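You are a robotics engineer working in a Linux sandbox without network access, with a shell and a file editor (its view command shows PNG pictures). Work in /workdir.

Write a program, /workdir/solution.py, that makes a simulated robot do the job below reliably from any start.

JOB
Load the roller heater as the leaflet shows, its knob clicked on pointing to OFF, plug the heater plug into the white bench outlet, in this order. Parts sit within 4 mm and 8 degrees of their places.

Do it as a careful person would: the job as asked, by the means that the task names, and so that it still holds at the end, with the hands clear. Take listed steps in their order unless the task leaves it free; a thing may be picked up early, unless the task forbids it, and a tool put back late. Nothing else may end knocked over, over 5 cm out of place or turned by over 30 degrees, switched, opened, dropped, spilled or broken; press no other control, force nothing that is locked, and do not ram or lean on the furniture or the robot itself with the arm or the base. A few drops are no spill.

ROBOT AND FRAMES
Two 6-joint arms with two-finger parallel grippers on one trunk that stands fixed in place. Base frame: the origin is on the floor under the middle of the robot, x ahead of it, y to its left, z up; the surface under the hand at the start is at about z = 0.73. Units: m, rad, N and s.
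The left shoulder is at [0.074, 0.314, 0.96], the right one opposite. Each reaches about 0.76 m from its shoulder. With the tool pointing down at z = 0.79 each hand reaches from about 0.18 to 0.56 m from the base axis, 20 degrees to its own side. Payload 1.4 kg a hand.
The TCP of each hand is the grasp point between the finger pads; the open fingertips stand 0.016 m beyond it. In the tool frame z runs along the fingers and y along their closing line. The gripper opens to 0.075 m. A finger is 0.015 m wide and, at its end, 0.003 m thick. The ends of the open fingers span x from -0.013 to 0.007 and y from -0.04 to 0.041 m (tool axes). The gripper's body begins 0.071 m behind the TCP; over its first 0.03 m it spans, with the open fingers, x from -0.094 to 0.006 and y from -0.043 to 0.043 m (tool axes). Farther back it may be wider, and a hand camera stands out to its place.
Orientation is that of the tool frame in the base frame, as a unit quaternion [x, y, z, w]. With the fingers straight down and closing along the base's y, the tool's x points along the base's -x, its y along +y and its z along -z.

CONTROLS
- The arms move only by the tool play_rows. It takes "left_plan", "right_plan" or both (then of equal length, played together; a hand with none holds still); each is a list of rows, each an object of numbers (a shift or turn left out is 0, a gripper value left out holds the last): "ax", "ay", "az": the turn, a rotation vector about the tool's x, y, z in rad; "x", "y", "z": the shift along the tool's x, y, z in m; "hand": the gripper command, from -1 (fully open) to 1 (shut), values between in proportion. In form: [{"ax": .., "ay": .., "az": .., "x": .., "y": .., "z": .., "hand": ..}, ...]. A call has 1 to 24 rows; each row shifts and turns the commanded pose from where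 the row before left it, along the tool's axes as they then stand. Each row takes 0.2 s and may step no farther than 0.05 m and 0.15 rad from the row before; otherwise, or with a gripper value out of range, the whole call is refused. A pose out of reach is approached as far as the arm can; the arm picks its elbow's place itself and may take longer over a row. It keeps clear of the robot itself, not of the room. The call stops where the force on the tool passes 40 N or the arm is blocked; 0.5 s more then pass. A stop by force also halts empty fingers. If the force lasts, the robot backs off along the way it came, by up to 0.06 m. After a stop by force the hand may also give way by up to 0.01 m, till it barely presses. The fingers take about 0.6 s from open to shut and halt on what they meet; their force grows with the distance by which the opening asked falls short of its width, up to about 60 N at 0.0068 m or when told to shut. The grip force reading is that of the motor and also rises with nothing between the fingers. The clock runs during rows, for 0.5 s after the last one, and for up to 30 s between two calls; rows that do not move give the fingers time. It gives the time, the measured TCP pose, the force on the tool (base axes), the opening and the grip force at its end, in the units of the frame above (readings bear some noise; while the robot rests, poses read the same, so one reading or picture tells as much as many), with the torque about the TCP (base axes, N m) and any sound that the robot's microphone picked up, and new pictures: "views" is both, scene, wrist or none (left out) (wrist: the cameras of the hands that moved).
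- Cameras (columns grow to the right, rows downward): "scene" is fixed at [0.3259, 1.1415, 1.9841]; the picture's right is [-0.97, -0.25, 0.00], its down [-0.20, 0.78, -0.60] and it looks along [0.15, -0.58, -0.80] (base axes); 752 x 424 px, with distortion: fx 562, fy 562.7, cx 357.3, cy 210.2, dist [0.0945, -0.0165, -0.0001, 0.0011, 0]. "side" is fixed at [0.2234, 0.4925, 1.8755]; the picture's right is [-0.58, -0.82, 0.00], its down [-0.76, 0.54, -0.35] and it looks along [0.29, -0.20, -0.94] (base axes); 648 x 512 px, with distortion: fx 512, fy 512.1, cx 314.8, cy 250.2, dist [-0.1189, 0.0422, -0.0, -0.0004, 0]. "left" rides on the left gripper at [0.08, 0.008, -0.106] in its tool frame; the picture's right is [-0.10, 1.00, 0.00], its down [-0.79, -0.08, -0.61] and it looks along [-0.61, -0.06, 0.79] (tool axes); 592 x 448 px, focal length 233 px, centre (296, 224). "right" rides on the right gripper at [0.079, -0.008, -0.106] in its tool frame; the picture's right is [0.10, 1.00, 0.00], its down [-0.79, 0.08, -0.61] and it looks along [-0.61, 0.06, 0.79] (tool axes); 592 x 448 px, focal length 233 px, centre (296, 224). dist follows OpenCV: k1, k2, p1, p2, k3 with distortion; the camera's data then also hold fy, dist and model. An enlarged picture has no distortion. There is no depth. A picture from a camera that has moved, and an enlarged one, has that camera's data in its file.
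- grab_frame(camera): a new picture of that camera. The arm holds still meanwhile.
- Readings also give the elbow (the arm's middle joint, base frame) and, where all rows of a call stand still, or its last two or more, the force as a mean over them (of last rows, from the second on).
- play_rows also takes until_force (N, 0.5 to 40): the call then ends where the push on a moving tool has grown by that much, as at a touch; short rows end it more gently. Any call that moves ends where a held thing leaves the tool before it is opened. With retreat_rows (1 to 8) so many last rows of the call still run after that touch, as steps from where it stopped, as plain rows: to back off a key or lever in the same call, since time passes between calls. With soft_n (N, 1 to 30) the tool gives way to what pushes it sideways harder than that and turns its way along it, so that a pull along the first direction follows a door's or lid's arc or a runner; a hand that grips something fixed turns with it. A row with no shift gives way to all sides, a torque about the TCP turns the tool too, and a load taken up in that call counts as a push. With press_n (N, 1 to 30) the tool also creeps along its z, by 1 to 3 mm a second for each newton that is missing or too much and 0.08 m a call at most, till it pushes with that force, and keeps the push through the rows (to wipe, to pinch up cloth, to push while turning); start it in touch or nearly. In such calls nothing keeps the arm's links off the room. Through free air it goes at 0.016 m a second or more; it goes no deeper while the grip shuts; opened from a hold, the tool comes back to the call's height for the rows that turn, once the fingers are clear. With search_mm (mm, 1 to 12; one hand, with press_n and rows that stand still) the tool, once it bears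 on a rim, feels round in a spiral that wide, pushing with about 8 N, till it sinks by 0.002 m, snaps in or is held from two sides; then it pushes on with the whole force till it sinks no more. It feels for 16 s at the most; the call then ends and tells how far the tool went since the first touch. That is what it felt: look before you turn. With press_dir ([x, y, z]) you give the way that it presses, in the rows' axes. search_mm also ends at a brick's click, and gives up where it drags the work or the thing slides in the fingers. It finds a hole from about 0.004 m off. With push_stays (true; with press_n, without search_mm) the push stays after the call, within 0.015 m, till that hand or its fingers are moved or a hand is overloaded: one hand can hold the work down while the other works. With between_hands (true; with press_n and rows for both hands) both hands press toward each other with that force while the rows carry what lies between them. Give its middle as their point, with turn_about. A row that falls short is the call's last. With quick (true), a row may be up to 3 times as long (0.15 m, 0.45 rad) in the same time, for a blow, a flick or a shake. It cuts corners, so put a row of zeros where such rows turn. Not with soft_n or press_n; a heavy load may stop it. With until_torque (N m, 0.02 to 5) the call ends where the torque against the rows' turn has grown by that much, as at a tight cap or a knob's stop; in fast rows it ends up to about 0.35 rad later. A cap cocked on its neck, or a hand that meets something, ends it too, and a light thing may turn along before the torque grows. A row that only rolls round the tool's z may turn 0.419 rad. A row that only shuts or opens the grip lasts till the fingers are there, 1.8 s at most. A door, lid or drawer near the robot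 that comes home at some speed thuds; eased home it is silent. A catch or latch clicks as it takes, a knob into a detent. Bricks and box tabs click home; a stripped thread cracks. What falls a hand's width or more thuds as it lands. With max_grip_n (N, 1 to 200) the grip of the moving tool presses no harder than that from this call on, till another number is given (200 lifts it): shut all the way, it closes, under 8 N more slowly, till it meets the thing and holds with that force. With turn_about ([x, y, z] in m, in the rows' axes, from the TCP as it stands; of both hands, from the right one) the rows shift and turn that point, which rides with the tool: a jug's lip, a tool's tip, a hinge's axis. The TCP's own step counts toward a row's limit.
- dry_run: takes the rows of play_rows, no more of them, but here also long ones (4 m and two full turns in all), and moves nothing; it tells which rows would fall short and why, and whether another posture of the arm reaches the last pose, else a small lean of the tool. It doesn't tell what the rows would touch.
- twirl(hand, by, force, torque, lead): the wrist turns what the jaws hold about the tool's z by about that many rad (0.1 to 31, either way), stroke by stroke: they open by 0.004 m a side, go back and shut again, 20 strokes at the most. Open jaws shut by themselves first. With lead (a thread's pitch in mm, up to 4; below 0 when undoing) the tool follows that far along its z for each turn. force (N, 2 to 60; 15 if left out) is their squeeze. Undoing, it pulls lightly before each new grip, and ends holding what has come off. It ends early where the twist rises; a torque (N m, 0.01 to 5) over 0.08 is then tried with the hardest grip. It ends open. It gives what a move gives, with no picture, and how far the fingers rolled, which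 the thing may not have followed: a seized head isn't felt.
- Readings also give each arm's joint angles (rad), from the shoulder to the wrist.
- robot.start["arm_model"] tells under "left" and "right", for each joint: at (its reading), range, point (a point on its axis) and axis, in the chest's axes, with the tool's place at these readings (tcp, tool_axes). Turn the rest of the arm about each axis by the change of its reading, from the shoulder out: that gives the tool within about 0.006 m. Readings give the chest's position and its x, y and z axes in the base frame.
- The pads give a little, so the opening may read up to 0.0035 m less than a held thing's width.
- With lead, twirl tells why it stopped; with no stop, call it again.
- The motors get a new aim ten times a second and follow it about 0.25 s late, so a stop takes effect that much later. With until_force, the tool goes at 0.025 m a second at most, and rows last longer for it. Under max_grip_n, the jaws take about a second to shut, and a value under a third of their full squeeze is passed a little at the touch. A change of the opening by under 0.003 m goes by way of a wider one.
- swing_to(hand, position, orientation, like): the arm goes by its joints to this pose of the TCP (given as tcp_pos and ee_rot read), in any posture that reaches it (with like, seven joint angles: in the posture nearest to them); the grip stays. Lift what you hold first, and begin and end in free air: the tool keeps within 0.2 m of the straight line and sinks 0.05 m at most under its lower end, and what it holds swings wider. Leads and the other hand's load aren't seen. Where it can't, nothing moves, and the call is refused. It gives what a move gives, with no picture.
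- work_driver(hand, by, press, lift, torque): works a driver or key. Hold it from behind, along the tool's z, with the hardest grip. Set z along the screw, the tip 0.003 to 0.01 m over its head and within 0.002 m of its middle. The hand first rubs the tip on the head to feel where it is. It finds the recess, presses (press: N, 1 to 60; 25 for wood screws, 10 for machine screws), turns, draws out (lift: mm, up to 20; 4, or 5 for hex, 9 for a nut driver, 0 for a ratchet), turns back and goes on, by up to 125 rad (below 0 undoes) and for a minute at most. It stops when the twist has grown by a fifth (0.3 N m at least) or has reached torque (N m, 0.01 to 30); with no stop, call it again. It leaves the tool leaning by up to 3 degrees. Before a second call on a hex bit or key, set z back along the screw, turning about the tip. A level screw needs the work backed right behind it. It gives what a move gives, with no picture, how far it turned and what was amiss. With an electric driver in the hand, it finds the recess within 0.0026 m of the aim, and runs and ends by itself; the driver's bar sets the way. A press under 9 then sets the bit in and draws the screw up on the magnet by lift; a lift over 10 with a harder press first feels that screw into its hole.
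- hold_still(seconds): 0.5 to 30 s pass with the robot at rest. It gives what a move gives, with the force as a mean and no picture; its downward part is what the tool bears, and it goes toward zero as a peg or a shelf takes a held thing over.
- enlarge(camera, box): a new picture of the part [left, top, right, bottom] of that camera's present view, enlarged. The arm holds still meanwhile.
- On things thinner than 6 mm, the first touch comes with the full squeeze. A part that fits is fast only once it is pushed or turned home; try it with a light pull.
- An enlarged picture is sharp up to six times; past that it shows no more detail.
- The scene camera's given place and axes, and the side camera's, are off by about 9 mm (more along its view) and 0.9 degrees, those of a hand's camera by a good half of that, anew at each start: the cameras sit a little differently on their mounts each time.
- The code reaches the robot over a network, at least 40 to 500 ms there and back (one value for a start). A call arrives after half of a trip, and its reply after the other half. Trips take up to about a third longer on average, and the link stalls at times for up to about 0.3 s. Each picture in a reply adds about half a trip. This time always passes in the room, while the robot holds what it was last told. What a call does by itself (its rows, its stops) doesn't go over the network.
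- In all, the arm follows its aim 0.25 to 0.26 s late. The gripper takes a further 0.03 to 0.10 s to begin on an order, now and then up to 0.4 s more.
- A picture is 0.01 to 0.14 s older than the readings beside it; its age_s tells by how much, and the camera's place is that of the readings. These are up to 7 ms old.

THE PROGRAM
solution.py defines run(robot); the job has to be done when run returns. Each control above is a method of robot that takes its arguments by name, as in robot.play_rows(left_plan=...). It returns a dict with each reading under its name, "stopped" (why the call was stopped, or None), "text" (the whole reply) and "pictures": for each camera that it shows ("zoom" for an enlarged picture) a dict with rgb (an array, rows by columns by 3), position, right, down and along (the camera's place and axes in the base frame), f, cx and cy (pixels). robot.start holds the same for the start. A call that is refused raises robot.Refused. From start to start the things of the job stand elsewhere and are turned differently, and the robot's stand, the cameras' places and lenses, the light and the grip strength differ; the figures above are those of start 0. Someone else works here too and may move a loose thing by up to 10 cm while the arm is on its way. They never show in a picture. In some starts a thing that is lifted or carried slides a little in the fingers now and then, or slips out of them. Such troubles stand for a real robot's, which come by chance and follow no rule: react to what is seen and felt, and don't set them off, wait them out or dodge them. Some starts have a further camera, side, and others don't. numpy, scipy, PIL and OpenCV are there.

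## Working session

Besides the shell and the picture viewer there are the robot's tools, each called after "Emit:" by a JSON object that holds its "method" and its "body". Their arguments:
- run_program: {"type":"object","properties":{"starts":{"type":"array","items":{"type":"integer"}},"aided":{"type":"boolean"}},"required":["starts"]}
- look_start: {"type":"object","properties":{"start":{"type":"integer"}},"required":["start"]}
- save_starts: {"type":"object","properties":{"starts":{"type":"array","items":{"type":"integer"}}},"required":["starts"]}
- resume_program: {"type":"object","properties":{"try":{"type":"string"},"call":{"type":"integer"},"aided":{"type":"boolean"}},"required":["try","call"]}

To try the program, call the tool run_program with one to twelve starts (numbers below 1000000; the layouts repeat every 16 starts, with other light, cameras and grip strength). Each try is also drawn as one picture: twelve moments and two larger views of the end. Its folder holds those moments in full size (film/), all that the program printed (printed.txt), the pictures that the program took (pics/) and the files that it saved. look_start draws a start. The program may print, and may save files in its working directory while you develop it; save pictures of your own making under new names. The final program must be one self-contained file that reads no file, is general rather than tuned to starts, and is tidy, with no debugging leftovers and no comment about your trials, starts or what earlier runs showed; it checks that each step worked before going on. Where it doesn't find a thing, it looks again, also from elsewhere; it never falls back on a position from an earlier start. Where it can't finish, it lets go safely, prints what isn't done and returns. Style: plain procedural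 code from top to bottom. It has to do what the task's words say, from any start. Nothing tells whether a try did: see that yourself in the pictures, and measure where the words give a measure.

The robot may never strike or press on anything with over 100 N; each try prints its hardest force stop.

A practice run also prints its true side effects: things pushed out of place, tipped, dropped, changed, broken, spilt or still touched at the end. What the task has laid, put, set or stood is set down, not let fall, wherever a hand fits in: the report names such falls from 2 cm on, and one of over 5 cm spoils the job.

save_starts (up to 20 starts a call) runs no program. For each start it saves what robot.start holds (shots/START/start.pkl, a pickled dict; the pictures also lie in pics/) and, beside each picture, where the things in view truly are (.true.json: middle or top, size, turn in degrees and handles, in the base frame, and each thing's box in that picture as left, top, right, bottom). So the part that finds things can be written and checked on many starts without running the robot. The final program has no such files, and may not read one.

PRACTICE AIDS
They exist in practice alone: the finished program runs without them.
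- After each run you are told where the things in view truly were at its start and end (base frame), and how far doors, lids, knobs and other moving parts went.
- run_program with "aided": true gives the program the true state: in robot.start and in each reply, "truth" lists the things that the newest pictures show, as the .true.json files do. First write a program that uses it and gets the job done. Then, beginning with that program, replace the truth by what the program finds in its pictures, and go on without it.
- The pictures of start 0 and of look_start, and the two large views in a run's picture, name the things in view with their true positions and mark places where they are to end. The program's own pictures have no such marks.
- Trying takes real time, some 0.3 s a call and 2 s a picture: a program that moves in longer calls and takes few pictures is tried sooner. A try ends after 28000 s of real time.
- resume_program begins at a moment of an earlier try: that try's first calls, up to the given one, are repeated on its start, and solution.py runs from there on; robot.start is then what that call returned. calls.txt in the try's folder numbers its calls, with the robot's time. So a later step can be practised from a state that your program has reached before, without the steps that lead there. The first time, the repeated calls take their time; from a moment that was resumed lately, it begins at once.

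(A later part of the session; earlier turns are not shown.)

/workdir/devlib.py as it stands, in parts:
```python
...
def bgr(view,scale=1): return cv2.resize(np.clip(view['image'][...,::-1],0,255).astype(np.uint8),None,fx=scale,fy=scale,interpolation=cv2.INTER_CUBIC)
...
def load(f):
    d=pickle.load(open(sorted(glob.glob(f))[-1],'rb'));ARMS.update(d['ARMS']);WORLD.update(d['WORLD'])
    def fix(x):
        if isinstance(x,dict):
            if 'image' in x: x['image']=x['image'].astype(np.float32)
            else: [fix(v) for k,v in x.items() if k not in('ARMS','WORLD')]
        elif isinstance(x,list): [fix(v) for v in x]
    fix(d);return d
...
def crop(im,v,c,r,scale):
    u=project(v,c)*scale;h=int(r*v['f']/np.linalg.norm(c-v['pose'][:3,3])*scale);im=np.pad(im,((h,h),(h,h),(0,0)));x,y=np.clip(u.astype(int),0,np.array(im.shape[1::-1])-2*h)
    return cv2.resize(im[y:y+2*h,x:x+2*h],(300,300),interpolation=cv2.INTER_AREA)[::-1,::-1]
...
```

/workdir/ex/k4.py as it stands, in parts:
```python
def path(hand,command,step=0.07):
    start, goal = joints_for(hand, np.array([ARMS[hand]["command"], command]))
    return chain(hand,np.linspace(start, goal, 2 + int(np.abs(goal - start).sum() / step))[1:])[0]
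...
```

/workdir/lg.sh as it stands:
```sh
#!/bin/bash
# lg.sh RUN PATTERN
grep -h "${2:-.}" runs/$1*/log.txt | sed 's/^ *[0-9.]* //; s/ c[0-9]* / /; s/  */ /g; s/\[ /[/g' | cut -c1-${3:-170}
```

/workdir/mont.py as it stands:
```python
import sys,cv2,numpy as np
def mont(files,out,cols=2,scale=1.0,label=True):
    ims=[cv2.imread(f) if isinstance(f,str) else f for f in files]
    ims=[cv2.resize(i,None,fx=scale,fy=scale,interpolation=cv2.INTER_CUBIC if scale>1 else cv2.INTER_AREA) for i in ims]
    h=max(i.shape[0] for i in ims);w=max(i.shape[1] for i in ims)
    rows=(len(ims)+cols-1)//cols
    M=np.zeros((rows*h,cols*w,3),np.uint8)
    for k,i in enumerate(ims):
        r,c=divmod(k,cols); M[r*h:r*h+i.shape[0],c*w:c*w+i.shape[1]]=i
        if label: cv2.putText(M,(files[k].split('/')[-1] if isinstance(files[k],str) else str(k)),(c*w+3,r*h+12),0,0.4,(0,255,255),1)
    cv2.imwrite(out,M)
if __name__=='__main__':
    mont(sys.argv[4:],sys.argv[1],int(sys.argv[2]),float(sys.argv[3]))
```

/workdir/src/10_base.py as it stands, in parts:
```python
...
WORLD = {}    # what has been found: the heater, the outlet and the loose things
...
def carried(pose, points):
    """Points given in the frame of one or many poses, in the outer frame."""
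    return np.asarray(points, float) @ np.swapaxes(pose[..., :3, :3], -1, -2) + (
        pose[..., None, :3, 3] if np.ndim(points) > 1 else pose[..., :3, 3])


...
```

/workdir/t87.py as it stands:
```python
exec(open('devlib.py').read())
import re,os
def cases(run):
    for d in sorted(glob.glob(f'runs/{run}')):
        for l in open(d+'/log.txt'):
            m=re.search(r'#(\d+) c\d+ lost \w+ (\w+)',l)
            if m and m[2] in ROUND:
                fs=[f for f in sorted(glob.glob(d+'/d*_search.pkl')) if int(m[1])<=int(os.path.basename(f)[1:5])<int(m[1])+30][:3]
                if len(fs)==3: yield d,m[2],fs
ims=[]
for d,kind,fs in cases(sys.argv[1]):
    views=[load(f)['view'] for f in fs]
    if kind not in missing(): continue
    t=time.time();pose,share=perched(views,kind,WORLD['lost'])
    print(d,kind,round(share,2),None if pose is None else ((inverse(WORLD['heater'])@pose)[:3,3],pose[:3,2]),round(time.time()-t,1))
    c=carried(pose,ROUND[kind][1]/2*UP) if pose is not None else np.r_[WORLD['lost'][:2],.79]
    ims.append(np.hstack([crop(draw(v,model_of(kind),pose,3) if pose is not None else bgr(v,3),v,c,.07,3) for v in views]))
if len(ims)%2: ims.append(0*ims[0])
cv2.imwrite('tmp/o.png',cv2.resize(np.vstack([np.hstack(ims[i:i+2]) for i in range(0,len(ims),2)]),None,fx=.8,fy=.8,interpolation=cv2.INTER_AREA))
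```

Emit:
{"method": "run_program", "body": {"starts": [512,514,515,518,519,521,523,524]}}

```text
start 512: the program ran to its end; ended at 1348 s after 717 calls; force stops 0; side effects: hr knob on the floor; picture: runs/048_start512/film.png
truly, at the start (base frame, m): large heated roller middle [0.477, 0.337, 0.761], turned -142.0 degrees; large heated roller middle [0.433, 0.075, 0.761], turned -24.0 degrees; large heated roller middle [0.508, 0.097, 0.761], turned -69.0 degrees; large heated roller middle [0.436, -0.225, 0.761], turned 172.0 degrees; medium heated roller middle [0.479, -0.094, 0.761], turned 158.0 degrees; medium heated roller middle [0.441, 0.292, 0.761], turned 103.0 degrees; medium heated roller middle [0.376, 0.279, 0.761], turned 64.0 degrees; medium heated roller middle [0.454, 0.406, 0.761], turned -67.0 degrees; small heated roller middle [0.417, 0.215, 0.761], turned -25.0 degrees; small heated roller middle [0.397, -0.074, 0.761], turned -104.0 degrees; small heated roller middle [0.34, 0.004, 0.761], turned -75.0 degrees; small heated roller middle [0.335, -0.125, 0.761], turned 124.0 degrees; small heated roller middle [0.365, 0.099, 0.761], turned 174.0 degrees; roller pin pot middle [0.486, 0.692, 0.752], turned 125.0 degrees; clear roller cover middle [0.648, 0.608, 0.779], turned -100.0 degrees; heat knob middle [0.381, 0.443, 0.739], turned 22.0 degrees
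truly, at the end (base frame, m): large heated roller middle [0.628, 0.228, 0.803], turned -165.0 degrees; large heated roller middle [0.638, 0.282, 0.803], turned -17.0 degrees; large heated roller middle [0.648, 0.336, 0.803], turned -65.0 degrees; large heated roller middle [0.658, 0.39, 0.803], turned -144.0 degrees; medium heated roller middle [0.605, 0.4, 0.803], turned -166.0 degrees; medium heated roller middle [0.586, 0.292, 0.803], turned 90.0 degrees; medium heated roller middle [0.576, 0.237, 0.803], turned 61.0 degrees; medium heated roller middle [0.595, 0.346, 0.803], turned -100.0 degrees; small heated roller middle [0.552, 0.369, 0.803], turned 80.0 degrees; small heated roller middle [0.56, 0.411, 0.803], turned 153.0 degrees; small heated roller middle [0.536, 0.285, 0.803], turned -39.0 degrees; small heated roller middle [0.544, 0.328, 0.803], turned 170.0 degrees; small heated roller middle [0.529, 0.243, 0.803], turned -165.0 degrees; roller pin pot middle [0.606, 0.473, 0.755], turned 102.0 degrees; clear roller cover middle [0.609, 0.462, 0.826], turned -102.0 degrees; heat knob middle [-0.071, 0.311, 0.015], turned -6.0 degrees

start 514: the program ran to its end; ended at 1440 s after 700 calls; force stops 0; side effects: hr knob on the floor; picture: runs/048_start514/film.png
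truly, at the start (base frame, m): large heated roller middle [0.442, -0.094, 0.761], turned -117.0 degrees; large heated roller middle [0.344, 0.052, 0.761], turned -35.0 degrees; large heated roller middle [0.403, 0.113, 0.761], turned 99.0 degrees; large heated roller middle [0.461, -0.193, 0.761], turned -52.0 degrees; medium heated roller middle [0.359, -0.028, 0.761], turned 80.0 degrees; medium heated roller middle [0.507, -0.013, 0.761], turned 134.0 degrees; medium heated roller middle [0.632, -0.248, 0.761], turned 97.0 degrees; medium heated roller middle [0.395, 0.379, 0.761], turned -28.0 degrees; small heated roller middle [0.413, -0.28, 0.761], turned -171.0 degrees; small heated roller middle [0.34, -0.106, 0.761], turned 141.0 degrees; small heated roller middle [0.354, -0.178, 0.761], turned 53.0 degrees; small heated roller middle [0.431, 0.199, 0.761], turned 62.0 degrees; small heated roller middle [0.305, -0.133, 0.761], turned -156.0 degrees; roller pin pot middle [0.483, 0.654, 0.752], turned -117.0 degrees; clear roller cover middle [0.632, 0.551, 0.779], turned -104.0 degrees; heat knob middle [0.471, 0.447, 0.739], turned 125.0 degrees
truly, at the end (base frame, m): large heated roller middle [0.638, 0.212, 0.803], turned -88.0 degrees; large heated roller middle [0.629, 0.157, 0.803], turned -9.0 degrees; large heated roller middle [0.658, 0.32, 0.803], turned 152.0 degrees; large heated roller middle [0.648, 0.266, 0.803], turned -21.0 degrees; medium heated roller middle [0.575, 0.167, 0.803], turned 120.0 degrees; medium heated roller middle [0.585, 0.221, 0.803], turned 164.0 degrees; medium heated roller middle [0.605, 0.329, 0.803], turned 149.0 degrees; medium heated roller middle [0.595, 0.275, 0.803], turned 166.0 degrees; small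 heated roller middle [0.559, 0.341, 0.803], turned -120.0 degrees; small heated roller middle [0.536, 0.214, 0.803], turned -120.0 degrees; small heated roller middle [0.552, 0.298, 0.803], turned 95.0 degrees; small heated roller middle [0.528, 0.172, 0.803], turned 61.0 degrees; small heated roller middle [0.545, 0.256, 0.803], turned -107.0 degrees; roller pin pot middle [0.613, 0.09, 0.774], turned -147.0 degrees; clear roller cover middle [0.617, 0.421, 0.806], turned -103.0 degrees; heat knob middle [0.203, 0.24, 0.009], turned -108.0 degrees

start 515: the program ran to its end; ended at 1273 s after 641 calls; force stops 0; side effects: none; picture: runs/048_start515/film.png
truly, at the start (base frame, m): large heated roller middle [0.35, 0.126, 0.761], turned -117.0 degrees; large heated roller middle [0.405, 0.067, 0.761], turned 56.0 degrees; large heated roller middle [0.37, 0.195, 0.761], turned 131.0 degrees; large heated roller middle [0.287, -0.008, 0.761], turned 176.0 degrees; medium heated roller middle [0.395, -0.063, 0.761], turned 141.0 degrees; medium heated roller middle [0.379, 0.439, 0.761], turned 35.0 degrees; medium heated roller middle [0.324, -0.092, 0.761], turned -119.0 degrees; medium heated roller middle [0.469, 0.021, 0.761], turned -147.0 degrees; small heated roller middle [0.476, -0.219, 0.761], turned 164.0 degrees; small heated roller middle [0.335, 0.039, 0.761], turned 67.0 degrees; small heated roller middle [0.344, 0.261, 0.761], turned 77.0 degrees; small heated roller middle [0.264, 0.054, 0.761], turned -21.0 degrees; small heated roller middle [0.428, -0.007, 0.761], turned -108.0 degrees; roller pin pot middle [0.423, 0.714, 0.752], turned -158.0 degrees; clear roller cover middle [0.576, 0.754, 0.779], turned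 135.0 degrees; heat knob middle [0.523, 0.553, 0.739], turned -62.0 degrees
truly, at the end (base frame, m): large heated roller middle [0.593, 0.264, 0.803], turned -79.0 degrees; large heated roller middle [0.604, 0.317, 0.803], turned 135.0 degrees; large heated roller middle [0.623, 0.425, 0.803], turned 34.0 degrees; large heated roller middle [0.613, 0.371, 0.803], turned -80.0 degrees; medium heated roller middle [0.56, 0.381, 0.803], turned 170.0 degrees; medium heated roller middle [0.541, 0.273, 0.803], turned 14.0 degrees; medium heated roller middle [0.591, 0.432, 0.82], turned -13.0 degrees; medium heated roller middle [0.55, 0.327, 0.803], turned -157.0 degrees; small heated roller middle [0.695, 0.19, 0.745], turned -13.0 degrees; small heated roller middle [0.501, 0.32, 0.803], turned 96.0 degrees; small heated roller middle [0.494, 0.277, 0.803], turned 106.0 degrees; small heated roller middle [0.509, 0.362, 0.803], turned 37.0 degrees; small heated roller middle [0.517, 0.404, 0.803], turned -79.0 degrees; roller pin pot middle [0.577, 0.196, 0.774], turned 142.0 degrees; clear roller cover middle [0.56, 0.475, 0.826], turned 92.0 degrees; heat knob middle [0.431, -0.487, 0.745], turned 110.0 degrees

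start 518: the program ran to its end; ended at 2845 s after 1479 calls; force stops 0; side effects: none; picture: runs/048_start518/film.png
truly, at the start (base frame, m): large heated roller middle [0.401, -0.078, 0.761], turned -87.0 degrees; large heated roller middle [0.379, -0.211, 0.761], turned -6.0 degrees; large heated roller middle [0.436, 0.313, 0.761], turned 99.0 degrees; large heated roller middle [0.427, -0.288, 0.761], turned -38.0 degrees; medium heated roller middle [0.522, -0.032, 0.761], turned -27.0 degrees; medium heated roller middle [0.396, 0.187, 0.761], turned 124.0 degrees; medium heated roller middle [0.46, -0.137, 0.761], turned 66.0 degrees; medium heated roller middle [0.322, -0.138, 0.761], turned -36.0 degrees; small heated roller middle [0.523, -0.114, 0.761], turned -20.0 degrees; small heated roller middle [0.695, 0.02, 0.761], turned -124.0 degrees; small heated roller middle [0.484, -0.208, 0.761], turned 125.0 degrees; small heated roller middle [0.445, 0.039, 0.761], turned -169.0 degrees; small heated roller middle [0.573, -0.285, 0.761], turned 35.0 degrees; roller pin pot middle [0.512, 0.431, 0.752], turned 147.0 degrees; clear roller cover middle [0.646, 0.557, 0.779], turned -98.0 degrees; heat knob middle [0.461, 0.384, 0.739], turned -126.0 degrees
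truly, at the end (base frame, m): large heated roller middle [0.639, 0.211, 0.803], turned -55.0 degrees; large heated roller middle [0.618, 0.297, 0.803], turned -16.0 degrees; large heated roller middle [0.628, 0.157, 0.803], turned 88.0 degrees; large heated roller middle [0.437, 0.297, 0.761], turned 33.0 degrees; medium heated roller middle [0.576, 0.167, 0.803], turned 2.0 degrees; medium heated roller middle [0.605, 0.329, 0.803], turned 55.0 degrees; medium heated roller middle [0.586, 0.221, 0.803], turned 95.0 degrees; medium heated roller middle [0.595, 0.275, 0.803], turned 61.0 degrees; small heated roller middle [0.536, 0.214, 0.803], turned 0.0 degrees; small heated roller middle [0.552, 0.298, 0.803], turned -165.0 degrees; small heated roller middle [0.544, 0.257, 0.803], turned 150.0 degrees; small heated roller middle [0.528, 0.172, 0.803], turned -150.0 degrees; small heated roller middle [0.56, 0.341, 0.803], turned 98.0 degrees; roller pin pot middle [0.612, 0.09, 0.774], turned 137.0 degrees; clear roller cover middle [0.512, 0.446, 0.802], turned -101.0 degrees; heat knob middle [0.476, 0.29, 0.739], turned 172.0 degrees

start 519: the program ran to its end; ended at 1117 s after 619 calls; force stops 0; side effects: hr knob on the floor; picture: runs/048_start519/film.png
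truly, at the start (base frame, m): large heated roller middle [0.378, 0.239, 0.761], turned 96.0 degrees; large heated roller middle [0.397, 0.166, 0.761], turned 124.0 degrees; large heated roller middle [0.518, 0.016, 0.761], turned 27.0 degrees; large heated roller middle [0.502, -0.215, 0.761], turned 153.0 degrees; medium heated roller middle [0.378, 0.073, 0.761], turned -1.0 degrees; medium heated roller middle [0.432, 0.043, 0.761], turned -63.0 degrees; medium heated roller middle [0.419, -0.099, 0.761], turned 129.0 degrees; medium heated roller middle [0.441, 0.42, 0.761], turned -33.0 degrees; small heated roller middle [0.423, -0.186, 0.761], turned 52.0 degrees; small heated roller middle [0.484, -0.087, 0.761], turned 170.0 degrees; small heated roller middle [0.465, -0.008, 0.761], turned -65.0 degrees; small heated roller middle [0.424, -0.033, 0.761], turned 118.0 degrees; small heated roller middle [0.384, -0.262, 0.761], turned -89.0 degrees; roller pin pot middle [0.574, 0.446, 0.752], turned -94.0 degrees; clear roller cover middle [0.651, 0.64, 0.779], turned -83.0 degrees; heat knob middle [0.484, 0.378, 0.739], turned -112.0 degrees
truly, at the end (base frame, m): large heated roller middle [0.629, 0.157, 0.803], turned 95.0 degrees; large heated roller middle [0.639, 0.211, 0.803], turned 123.0 degrees; large heated roller middle [0.54, 0.124, 0.784], turned 68.0 degrees; large heated roller middle [0.648, 0.266, 0.803], turned 160.0 degrees; medium heated roller middle [0.585, 0.22, 0.803], turned 32.0 degrees; medium heated roller middle [0.596, 0.275, 0.803], turned -34.0 degrees; medium heated roller middle [0.605, 0.329, 0.803], turned 177.0 degrees; medium heated roller middle [0.575, 0.166, 0.803], turned -64.0 degrees; small heated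 roller middle [0.585, 0.023, 0.741], turned -15.0 degrees; small heated roller middle [0.544, 0.257, 0.803], turned -180.0 degrees; small heated roller middle [0.529, 0.172, 0.803], turned -78.0 degrees; small heated roller middle [0.537, 0.214, 0.803], turned 146.0 degrees; small heated roller middle [0.552, 0.299, 0.803], turned -51.0 degrees; roller pin pot middle [0.601, 0.191, 0.841], turned -96.0 degrees; clear roller cover middle [0.59, 0.36, 0.817], turned -90.0 degrees; heat knob middle [-0.377, 0.53, 0.009], turned -130.0 degrees

start 521: the program ran to its end; ended at 1236 s after 602 calls; force stops 0; side effects: none; picture: runs/048_start521/film.png
truly, at the start (base frame, m): large heated roller middle [0.385, -0.202, 0.761], turned -176.0 degrees; large heated roller middle [0.407, 0.258, 0.761], turned 107.0 degrees; large heated roller middle [0.39, 0.137, 0.761], turned 101.0 degrees; large heated roller middle [0.552, -0.24, 0.761], turned 48.0 degrees; medium heated roller middle [0.488, -0.107, 0.761], turned -125.0 degrees; medium heated roller middle [0.458, 0.091, 0.761], turned -80.0 degrees; medium heated roller middle [0.367, 0.201, 0.761], turned -149.0 degrees; medium heated roller middle [0.301, 0.158, 0.761], turned -40.0 degrees; small heated roller middle [0.311, 0.003, 0.761], turned -125.0 degrees; small heated roller middle [0.32, -0.118, 0.761], turned 42.0 degrees; small heated roller middle [0.337, 0.065, 0.761], turned -20.0 degrees; small heated roller middle [0.433, 0.034, 0.761], turned 56.0 degrees; small heated roller middle [0.429, -0.149, 0.761], turned -97.0 degrees; roller pin pot middle [0.375, 0.378, 0.752], turned 123.0 degrees; clear roller cover middle [0.597, 0.629, 0.779], turned 48.0 degrees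; heat knob middle [0.426, 0.464, 0.739], turned 140.0 degrees
truly, at the end (base frame, m): large heated roller middle [0.613, 0.301, 0.803], turned -87.0 degrees; large heated roller middle [0.593, 0.192, 0.803], turned 86.0 degrees; large heated roller middle [0.603, 0.246, 0.803], turned 111.0 degrees; large heated roller middle [0.622, 0.355, 0.803], turned 135.0 degrees; medium heated roller middle [0.569, 0.364, 0.803], turned -92.0 degrees; medium heated roller middle [0.56, 0.31, 0.803], turned -40.0 degrees; medium heated roller middle [0.54, 0.202, 0.803], turned -140.0 degrees; medium heated roller middle [0.55, 0.256, 0.803], turned 9.0 degrees; small heated roller middle [0.501, 0.249, 0.803], turned -95.0 degrees; small heated roller middle [0.509, 0.292, 0.803], turned 102.0 degrees; small heated roller middle [0.525, 0.376, 0.803], turned 149.0 degrees; small heated roller middle [0.493, 0.207, 0.803], turned 86.0 degrees; small heated roller middle [0.517, 0.334, 0.803], turned -56.0 degrees; roller pin pot middle [0.576, 0.126, 0.774], turned 152.0 degrees; clear roller cover middle [0.539, 0.662, 0.779], turned -9.0 degrees; heat knob middle [0.32, 0.182, 0.739], turned 103.0 degrees

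start 523: the program ran to its end; ended at 1399 s after 707 calls; force stops 0; side effects: none; picture: runs/048_start523/film.png
truly, at the start (base frame, m): large heated roller middle [0.585, -0.285, 0.761], turned 70.0 degrees; large heated roller middle [0.501, -0.248, 0.761], turned -162.0 degrees; large heated roller middle [0.455, -0.016, 0.761], turned 27.0 degrees; large heated roller middle [0.395, -0.05, 0.761], turned 134.0 degrees; medium heated roller middle [0.403, 0.028, 0.761], turned -86.0 degrees; medium heated roller middle [0.534, 0.002, 0.761], turned 134.0 degrees; medium heated roller middle [0.445, -0.097, 0.761], turned 117.0 degrees; medium heated roller middle [0.479, 0.349, 0.761], turned -47.0 degrees; small heated roller middle [0.405, 0.318, 0.761], turned 3.0 degrees; small heated roller middle [0.427, 0.12, 0.761], turned -100.0 degrees; small heated roller middle [0.36, 0.107, 0.761], turned 112.0 degrees; small heated roller middle [0.337, -0.078, 0.761], turned -58.0 degrees; small heated roller middle [0.377, -0.169, 0.761], turned 17.0 degrees; roller pin pot middle [0.424, 0.47, 0.752], turned 93.0 degrees; clear roller cover middle [0.625, 0.566, 0.779], turned -131.0 degrees; heat knob middle [0.394, 0.193, 0.739], turned -31.0 degrees
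truly, at the end (base frame, m): large heated roller middle [0.77, 0.327, 0.748], turned 46.0 degrees; large heated roller middle [0.639, 0.211, 0.803], turned -133.0 degrees; large heated roller middle [0.594, 0.015, 0.748], turned 101.0 degrees; large heated roller middle [0.629, 0.157, 0.803], turned 172.0 degrees; medium heated roller middle [0.586, 0.22, 0.803], turned -65.0 degrees; medium heated roller middle [0.596, 0.275, 0.803], turned 118.0 degrees; medium heated roller middle [0.605, 0.329, 0.803], turned 155.0 degrees; medium heated roller middle [0.576, 0.167, 0.803], turned -68.0 degrees; small heated roller middle [0.529, 0.172, 0.803], turned -9.0 degrees; small heated roller middle [0.537, 0.214, 0.803], turned -91.0 degrees; small heated roller middle [0.552, 0.298, 0.803], turned -49.0 degrees; small heated roller middle [0.544, 0.256, 0.803], turned -19.0 degrees; small heated roller middle [0.547, 0.003, 0.741], turned 11.0 degrees; roller pin pot middle [0.572, 0.249, 0.844], turned 98.0 degrees; clear roller cover middle [0.476, 0.486, 0.797], turned 125.0 degrees; heat knob middle [0.524, 0.107, 0.775], turned -101.0 degrees

start 524: the program ran to its end; ended at 1512 s after 816 calls; force stops 0; side effects: hr lid on the floor; picture: runs/048_start524/film.png
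truly, at the start (base frame, m): large heated roller middle [0.397, 0.197, 0.761], turned 118.0 degrees; large heated roller middle [0.382, -0.221, 0.761], turned 163.0 degrees; large heated roller middle [0.654, -0.176, 0.761], turned 82.0 degrees; large heated roller middle [0.486, 0.053, 0.761], turned -37.0 degrees; medium heated roller middle [0.465, -0.048, 0.761], turned 175.0 degrees; medium heated roller middle [0.45, 0.323, 0.761], turned -20.0 degrees; medium heated roller middle [0.418, -0.159, 0.761], turned 130.0 degrees; medium heated roller middle [0.338, 0.042, 0.761], turned -148.0 degrees; small heated roller middle [0.501, -0.084, 0.761], turned 122.0 degrees; small heated roller middle [0.553, -0.211, 0.761], turned -104.0 degrees; small heated roller middle [0.386, 0.085, 0.761], turned -38.0 degrees; small heated roller middle [0.525, -0.137, 0.761], turned 140.0 degrees; small heated roller middle [0.385, -0.121, 0.761], turned 140.0 degrees; roller pin pot middle [0.423, 0.493, 0.752], turned 139.0 degrees; clear roller cover middle [0.584, 0.652, 0.779], turned 59.0 degrees; heat knob middle [0.428, 0.389, 0.739], turned 61.0 degrees
truly, at the end (base frame, m): large heated roller middle [0.629, 0.228, 0.803], turned 140.0 degrees; large heated roller middle [0.527, 0.079, 0.748], turned 28.0 degrees; large heated roller middle [0.648, 0.336, 0.803], turned 144.0 degrees; large heated roller middle [0.638, 0.282, 0.803], turned -27.0 degrees; medium heated roller middle [0.595, 0.346, 0.803], turned -150.0 degrees; medium heated roller middle [0.606, 0.4, 0.803], turned 53.0 degrees; medium heated roller middle [0.586, 0.291, 0.803], turned 169.0 degrees; medium heated roller middle [0.576, 0.238, 0.803], turned -118.0 degrees; small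 heated roller middle [0.559, 0.411, 0.803], turned -133.0 degrees; small heated roller middle [0.551, 0.37, 0.803], turned -63.0 degrees; small heated roller middle [0.529, 0.242, 0.803], turned -17.0 degrees; small heated roller middle [0.544, 0.326, 0.803], turned -179.0 degrees; small heated roller middle [0.536, 0.285, 0.803], turned -179.0 degrees; roller pin pot middle [0.375, 0.4, 0.75], turned 44.0 degrees; clear roller cover middle [-0.539, 0.776, 0.049], turned 180.0 degrees; heat knob middle [0.158, -0.085, 0.055], turned -159.0 degrees
```

```bash
cd /workdir && for s in 512 514 515 518 519 521 523 524; do echo == $s; ./lg.sh 048_start$s "text: DROP\|GONE\|FAILED\|examine\|Error\|relay -inf" 95 | awk '{k=$2 $3; if(k==p){c++} else {if(c)print "   (+" c ")"; c=0; print} p=k}' | head -24; done; python t87.py '048*' | cut -c6-
```

```text
== 512
#235 text: DROP medium 17 19
#249 examine medium left 0.8868 [0.63 0.32 0.78] [-0.01 -0.01 1. ] True
#301 text: DROP small 12 16
#311 examine small right 0.9167 [0.46 0.24 0.74] [0.03 -1. -0. ] False
#366 text: DROP small 20 24
#376 examine small right 0.9 [0.55 0.1 0.74] [0.09 -1. -0.01] True
   (+1)
#474 text: DROP small 17 24
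#493 examine small right 0.9429 [0.4 0.26 0.74] [-0.3 -0.95 -0. ] True
#527 text: DROP knob 16 24
#540 examine knob right 0.2955 [0.58 0.1 0.75] [-0.23 -0.97 -0. ] False
   (+4)
#604 text: GONE knob
#604 text: FAILED knob
#614 text: DROP pot 22 24
#659 text: GONE pot
#659 text: FAILED pot
#670 text: DROP cover 18 24
#715 text: GONE cover
#715 text: FAILED cover
== 514
#94 text: DROP large 23 24
#104 examine large right 0.9571 [0.59 0.03 0.75] [-0.75 -0.66 -0.01] True
#205 text: DROP large 22 24
#225 examine large right 0.65 [0.61 0.12 0.79] [-0.94 -0.31 -0.12] False
   (+1)
#295 text: DROP medium 14 24
#303 examine medium left 0.9143 [0.5 0.33 0.74] [-0.89 0.46 -0.01] True
#569 text: DROP knob 21 24
#611 examine knob right 0.3871 [0.71 -0.42 0.75] [-0.2 -0.98 -0. ] False
   (+1)
#623 text: GONE knob
#623 text: FAILED knob
#654 text: DROP cover 22 24
#699 text: GONE cover
#699 text: FAILED cover
== 515
#94 text: DROP large 11 24
#104 examine large right 0.8571 [0.43 0.18 0.75] [-1. 0.1 -0.01] True
#291 text: DROP medium 14 23
#299 examine medium left 0.4571 [0.74 0.53 0.74] [-0.78 -0.62 -0. ] False
   (+1)
#348 text: GONE medium
#348 text: FAILED medium
#446 text: DROP small 6 24
#457 examine small left 0.6833 [0.7 0.21 0.74] [-0.23 -0.97 0. ] True
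#457 relay -inf None None
   (+14)
#457 text: FAILED small
#465 text: DROP knob 23 24
#476 examine knob left 0.1136 [0.27 0.41 0.75] [-1. 0.01 -0. ] False
   (+4)
#541 text: GONE knob
#541 text: FAILED knob
#551 text: DROP pot 23 24
#559 examine pot left 0.9808 [0.55 0.63 0.75] [-0.98 0.2 0.01] True
#594 text: DROP cover 22 24
#639 text: GONE cover
#639 text: FAILED cover
== 518
#139 text: DROP large 12 20
#150 examine large left 0.4167 [0.7 0.23 0.75] [-0.21 0.98 0. ] False
   (+3)
#165 relay -inf None None
   (+13)
#165 text: FAILED large
   (+1)
#957 text: DROP medium 12 22
#967 examine medium right 0.8833 [0.46 0.17 0.74] [-0.33 -0.94 -0. ] True
#1233 text: DROP knob 18 24
#1394 text: FAILED knob
#1421 text: DROP cover 19 24
#1438 examine knob left 0.4318 [0.78 0.27 0.81] [-0.18 0.82 0.54] False
   (+2)
#1477 text: GONE cover
#1477 text: FAILED cover
== 519
#139 text: DROP large 15 24
#191 text: GONE large
#214 text: FAILED large
#382 text: DROP small 23 24
#395 examine small right 0.7167 [0.59 0.04 0.74] [-0.27 -0.96 -0. ] True
#421 relay -inf None None
   (+15)
#421 text: FAILED small
#430 text: DROP knob 13 24
#450 examine knob left 0.2273 [0.18 -0.24 0.76] [-1. 0.08 -0. ] False
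   (+3)
#502 text: GONE knob
#502 text: FAILED knob
#513 text: DROP pot 20 24
#558 text: GONE pot
#558 text: FAILED pot
#572 text: DROP cover 22 24
#617 text: GONE cover
#617 text: FAILED cover
== 521
#283 text: DROP small 20 21
#299 examine small right 0.7714 [0.34 0.34 0.74] [-0.56 -0.83 0. ] True
#354 text: DROP small 22 24
   (+1)
#453 examine knob right 0.3636 [0.17 0.1 0.74] [1. 0.03 0. ] False
   (+3)
#511 text: GONE knob
#511 text: FAILED knob
#556 text: DROP cover 23 24
#601 text: GONE cover
#601 text: FAILED cover
== 523
#95 text: DROP large 21 24
#111 examine large right 0.8667 [0.64 0.1 0.79] [-0.96 0.27 0.01] False
#266 text: DROP large 23 24
#274 examine large left 0.9194 [0.62 0.01 0.75] [-0.98 -0.18 0. ] True
#274 relay -inf None None
   (+13)
#274 text: FAILED large
#305 text: DROP large 23 24
#313 examine large left 0.9333 [0.79 0.3 0.75] [-0.71 0.7 0. ] True
#313 relay -inf None None
   (+13)
#313 text: FAILED large
#454 text: DROP small 15 24
#464 examine small right 0.8167 [0.48 0.15 0.73] [-0.92 -0.39 0.01] True
#498 text: DROP small 22 24
#508 examine small right 0.8286 [0.54 0.03 0.74] [0.18 -0.98 -0.01] True
   (+1)
#564 relay -inf None None
   (+15)
#564 text: FAILED small
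#591 text: DROP pot 20 24
#636 text: GONE pot
#636 text: FAILED pot
#661 text: DROP cover 20 24
== 524
#94 text: DROP large 21 24
#115 examine large left 0.9571 [0.59 0.18 0.77] [-0. -0. 1.] True
#169 text: DROP large 9 24
#179 examine large right 0.3333 [0.69 0.17 0.74] [-0.84 -0.54 -0. ] False
   (+2)
#234 text: GONE large
#275 text: FAILED large
#282 text: DROP medium 11 18
#290 examine medium left 0.8571 [0.5 0.37 0.75] [-1. 0.02 -0.01] True
#320 text: DROP medium 21 24
#341 examine medium left 0.9167 [0.62 0.16 0.77] [-0.91 0.13 0.4 ] False
#473 text: DROP small 18 24
#483 examine small right 0.7333 [0.61 0.09 0.74] [-0.98 0.18 0. ] False
#609 text: DROP knob 22 24
#625 examine knob right 0.3529 [0.17 0.13 0.74] [1. -0.03 -0. ] False
   (+6)
#687 text: GONE knob
#687 text: FAILED knob
#697 text: DROP pot 17 24
#742 text: GONE pot
#742 text: FAILED pot
#769 text: DROP cover 19 24
#814 text: GONE cover
#814 text: FAILED cover
048_start512 medium 0.79 (array([-0.006,  0.029,  0.102]), array([ 0.009,  0.004, -1.   ])) 2.5
048_start512 small 0 None 0.1
048_start512 small 0 None 0.2
048_start512 knob 0 None 0.6
048_start512 pot 0 None 0.0
048_start514 large 0.61 (array([ 0.038, -0.122,  0.057]), array([-0.918, -0.372, -0.134])) 1.4
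048_start514 knob 0.29 (array([-0.213, -0.07 ,  0.134]), array([-0.977,  0.034,  0.21 ])) 2.5
048_start515 medium 0.35 (array([0.037, 0.046, 0.133]), array([ 0.845,  0.256, -0.47 ])) 2.2
048_start515 knob 0.23 (array([ 0.049, -0.147,  0.036]), array([0.829, 0.215, 0.516])) 1.3
048_start518 large 0.79 (array([0.013, 0.054, 0.105]), array([ 0.005,  0.006, -1.   ])) 2.5
048_start518 knob 0.43 (array([-0.12 ,  0.009,  0.024]), array([-0.532,  0.759, -0.376])) 1.1
048_start519 large 0.35 (array([-0.021, -0.129,  0.061]), array([ 0.215, -0.661, -0.719])) 1.1
048_start519 knob 0.47 (array([-0.211, -0.02 ,  0.134]), array([-0.931,  0.2  ,  0.305])) 2.5
048_start519 pot 0 None 0.3
048_start521 small 0.52 (array([-0.213, -0.026,  0.054]), array([-0.18 ,  0.455, -0.872])) 0.5
048_start521 knob 0.34 (array([-0.209, -0.149,  0.138]), array([ 0.918, -0.073, -0.39 ])) 0.9
048_start523 large 0.93 (array([ 0.008, -0.124,  0.056]), array([ 0.964, -0.266, -0.025])) 1.2
048_start523 small 0 None 0.1
048_start523 pot 0.24 (array([-0.003,  0.011,  0.079]), array([ 0.201, -0.454, -0.868])) 1.2
048_start524 large 0.66 (array([ 0.024, -0.14 ,  0.037]), array([0.003, 0.   , 1.   ])) 1.0
048_start524 large 0.41 (array([ 0.014, -0.181,  0.067]), array([ 0.349, -0.603, -0.718])) 1.0
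048_start524 medium 0.82 (array([ 0.002, -0.153,  0.064]), array([ 0.909, -0.141, -0.392])) 1.0
048_start524 knob 0.45 (array([-0.223, -0.033,  0.086]), array([-0.93 ,  0.166,  0.329])) 1.6
048_start524 pot 0.31 (array([-0.044,  0.01 ,  0.138]), array([ 0.46 ,  0.25 , -0.852])) 1.9
```

```bash
cd /workdir && cat > t88.py <<'E'
exec(open('devlib.py').read())
import os
C=[(515,291,(.591,.432,.82),(.623,.425)),(519,139,(.54,.124,.784),(.659,.32)),(524,169,(.527,.079,.748),(.659,.39)),(521,440,(.32,.182,.739),(.623,.355)),(512,614,(.606,.473,.755),(.659,.39)),(519,513,(.601,.191,.84),(.659,.32)),(523,591,(.572,.249,.844),(.659,.32)),(524,697,(.55,.33,.84),(.659,.39)),(518,1233,(.476,.29,.739),(.659,.32)),(523,266,(.594,.015,.748),(.659,.32)),(523,498,(.547,.003,.741),(.659,.32)),(518,139,(.618,.297,.8),(.659,.32))]
def views_after(s,n,k=3,run='048'):
    return [load(f)['view'] for f in [f for f in sorted(glob.glob(f'runs/{run}_start{s}/d*_search.pkl')) if int(os.path.basename(f)[1:5])>n][:k]]
def mine(p,ref): return np.array(p)+np.r_[carried(WORLD['heater'],(.049,.0825,0))[:2]-ref,0]
if __name__=='__main__':
    ims=[]
    for s,n,p,ref in C:
        vs=views_after(s,n)
        im=np.hstack([crop(bgr(v,3),v,mine(p,ref),.07,3) for v in vs]);im=np.ascontiguousarray(im);cv2.putText(im,f'{s} {n}',(5,25),0,.9,(0,255,255),2);ims.append(im)
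    cv2.imwrite('tmp/o.png',cv2.resize(np.vstack([np.hstack(ims[i:i+2]) for i in range(0,len(ims),2)]),None,fx=.7,fy=.7,interpolation=cv2.INTER_AREA))
E
python t88.py
```

```text
(no output)
```

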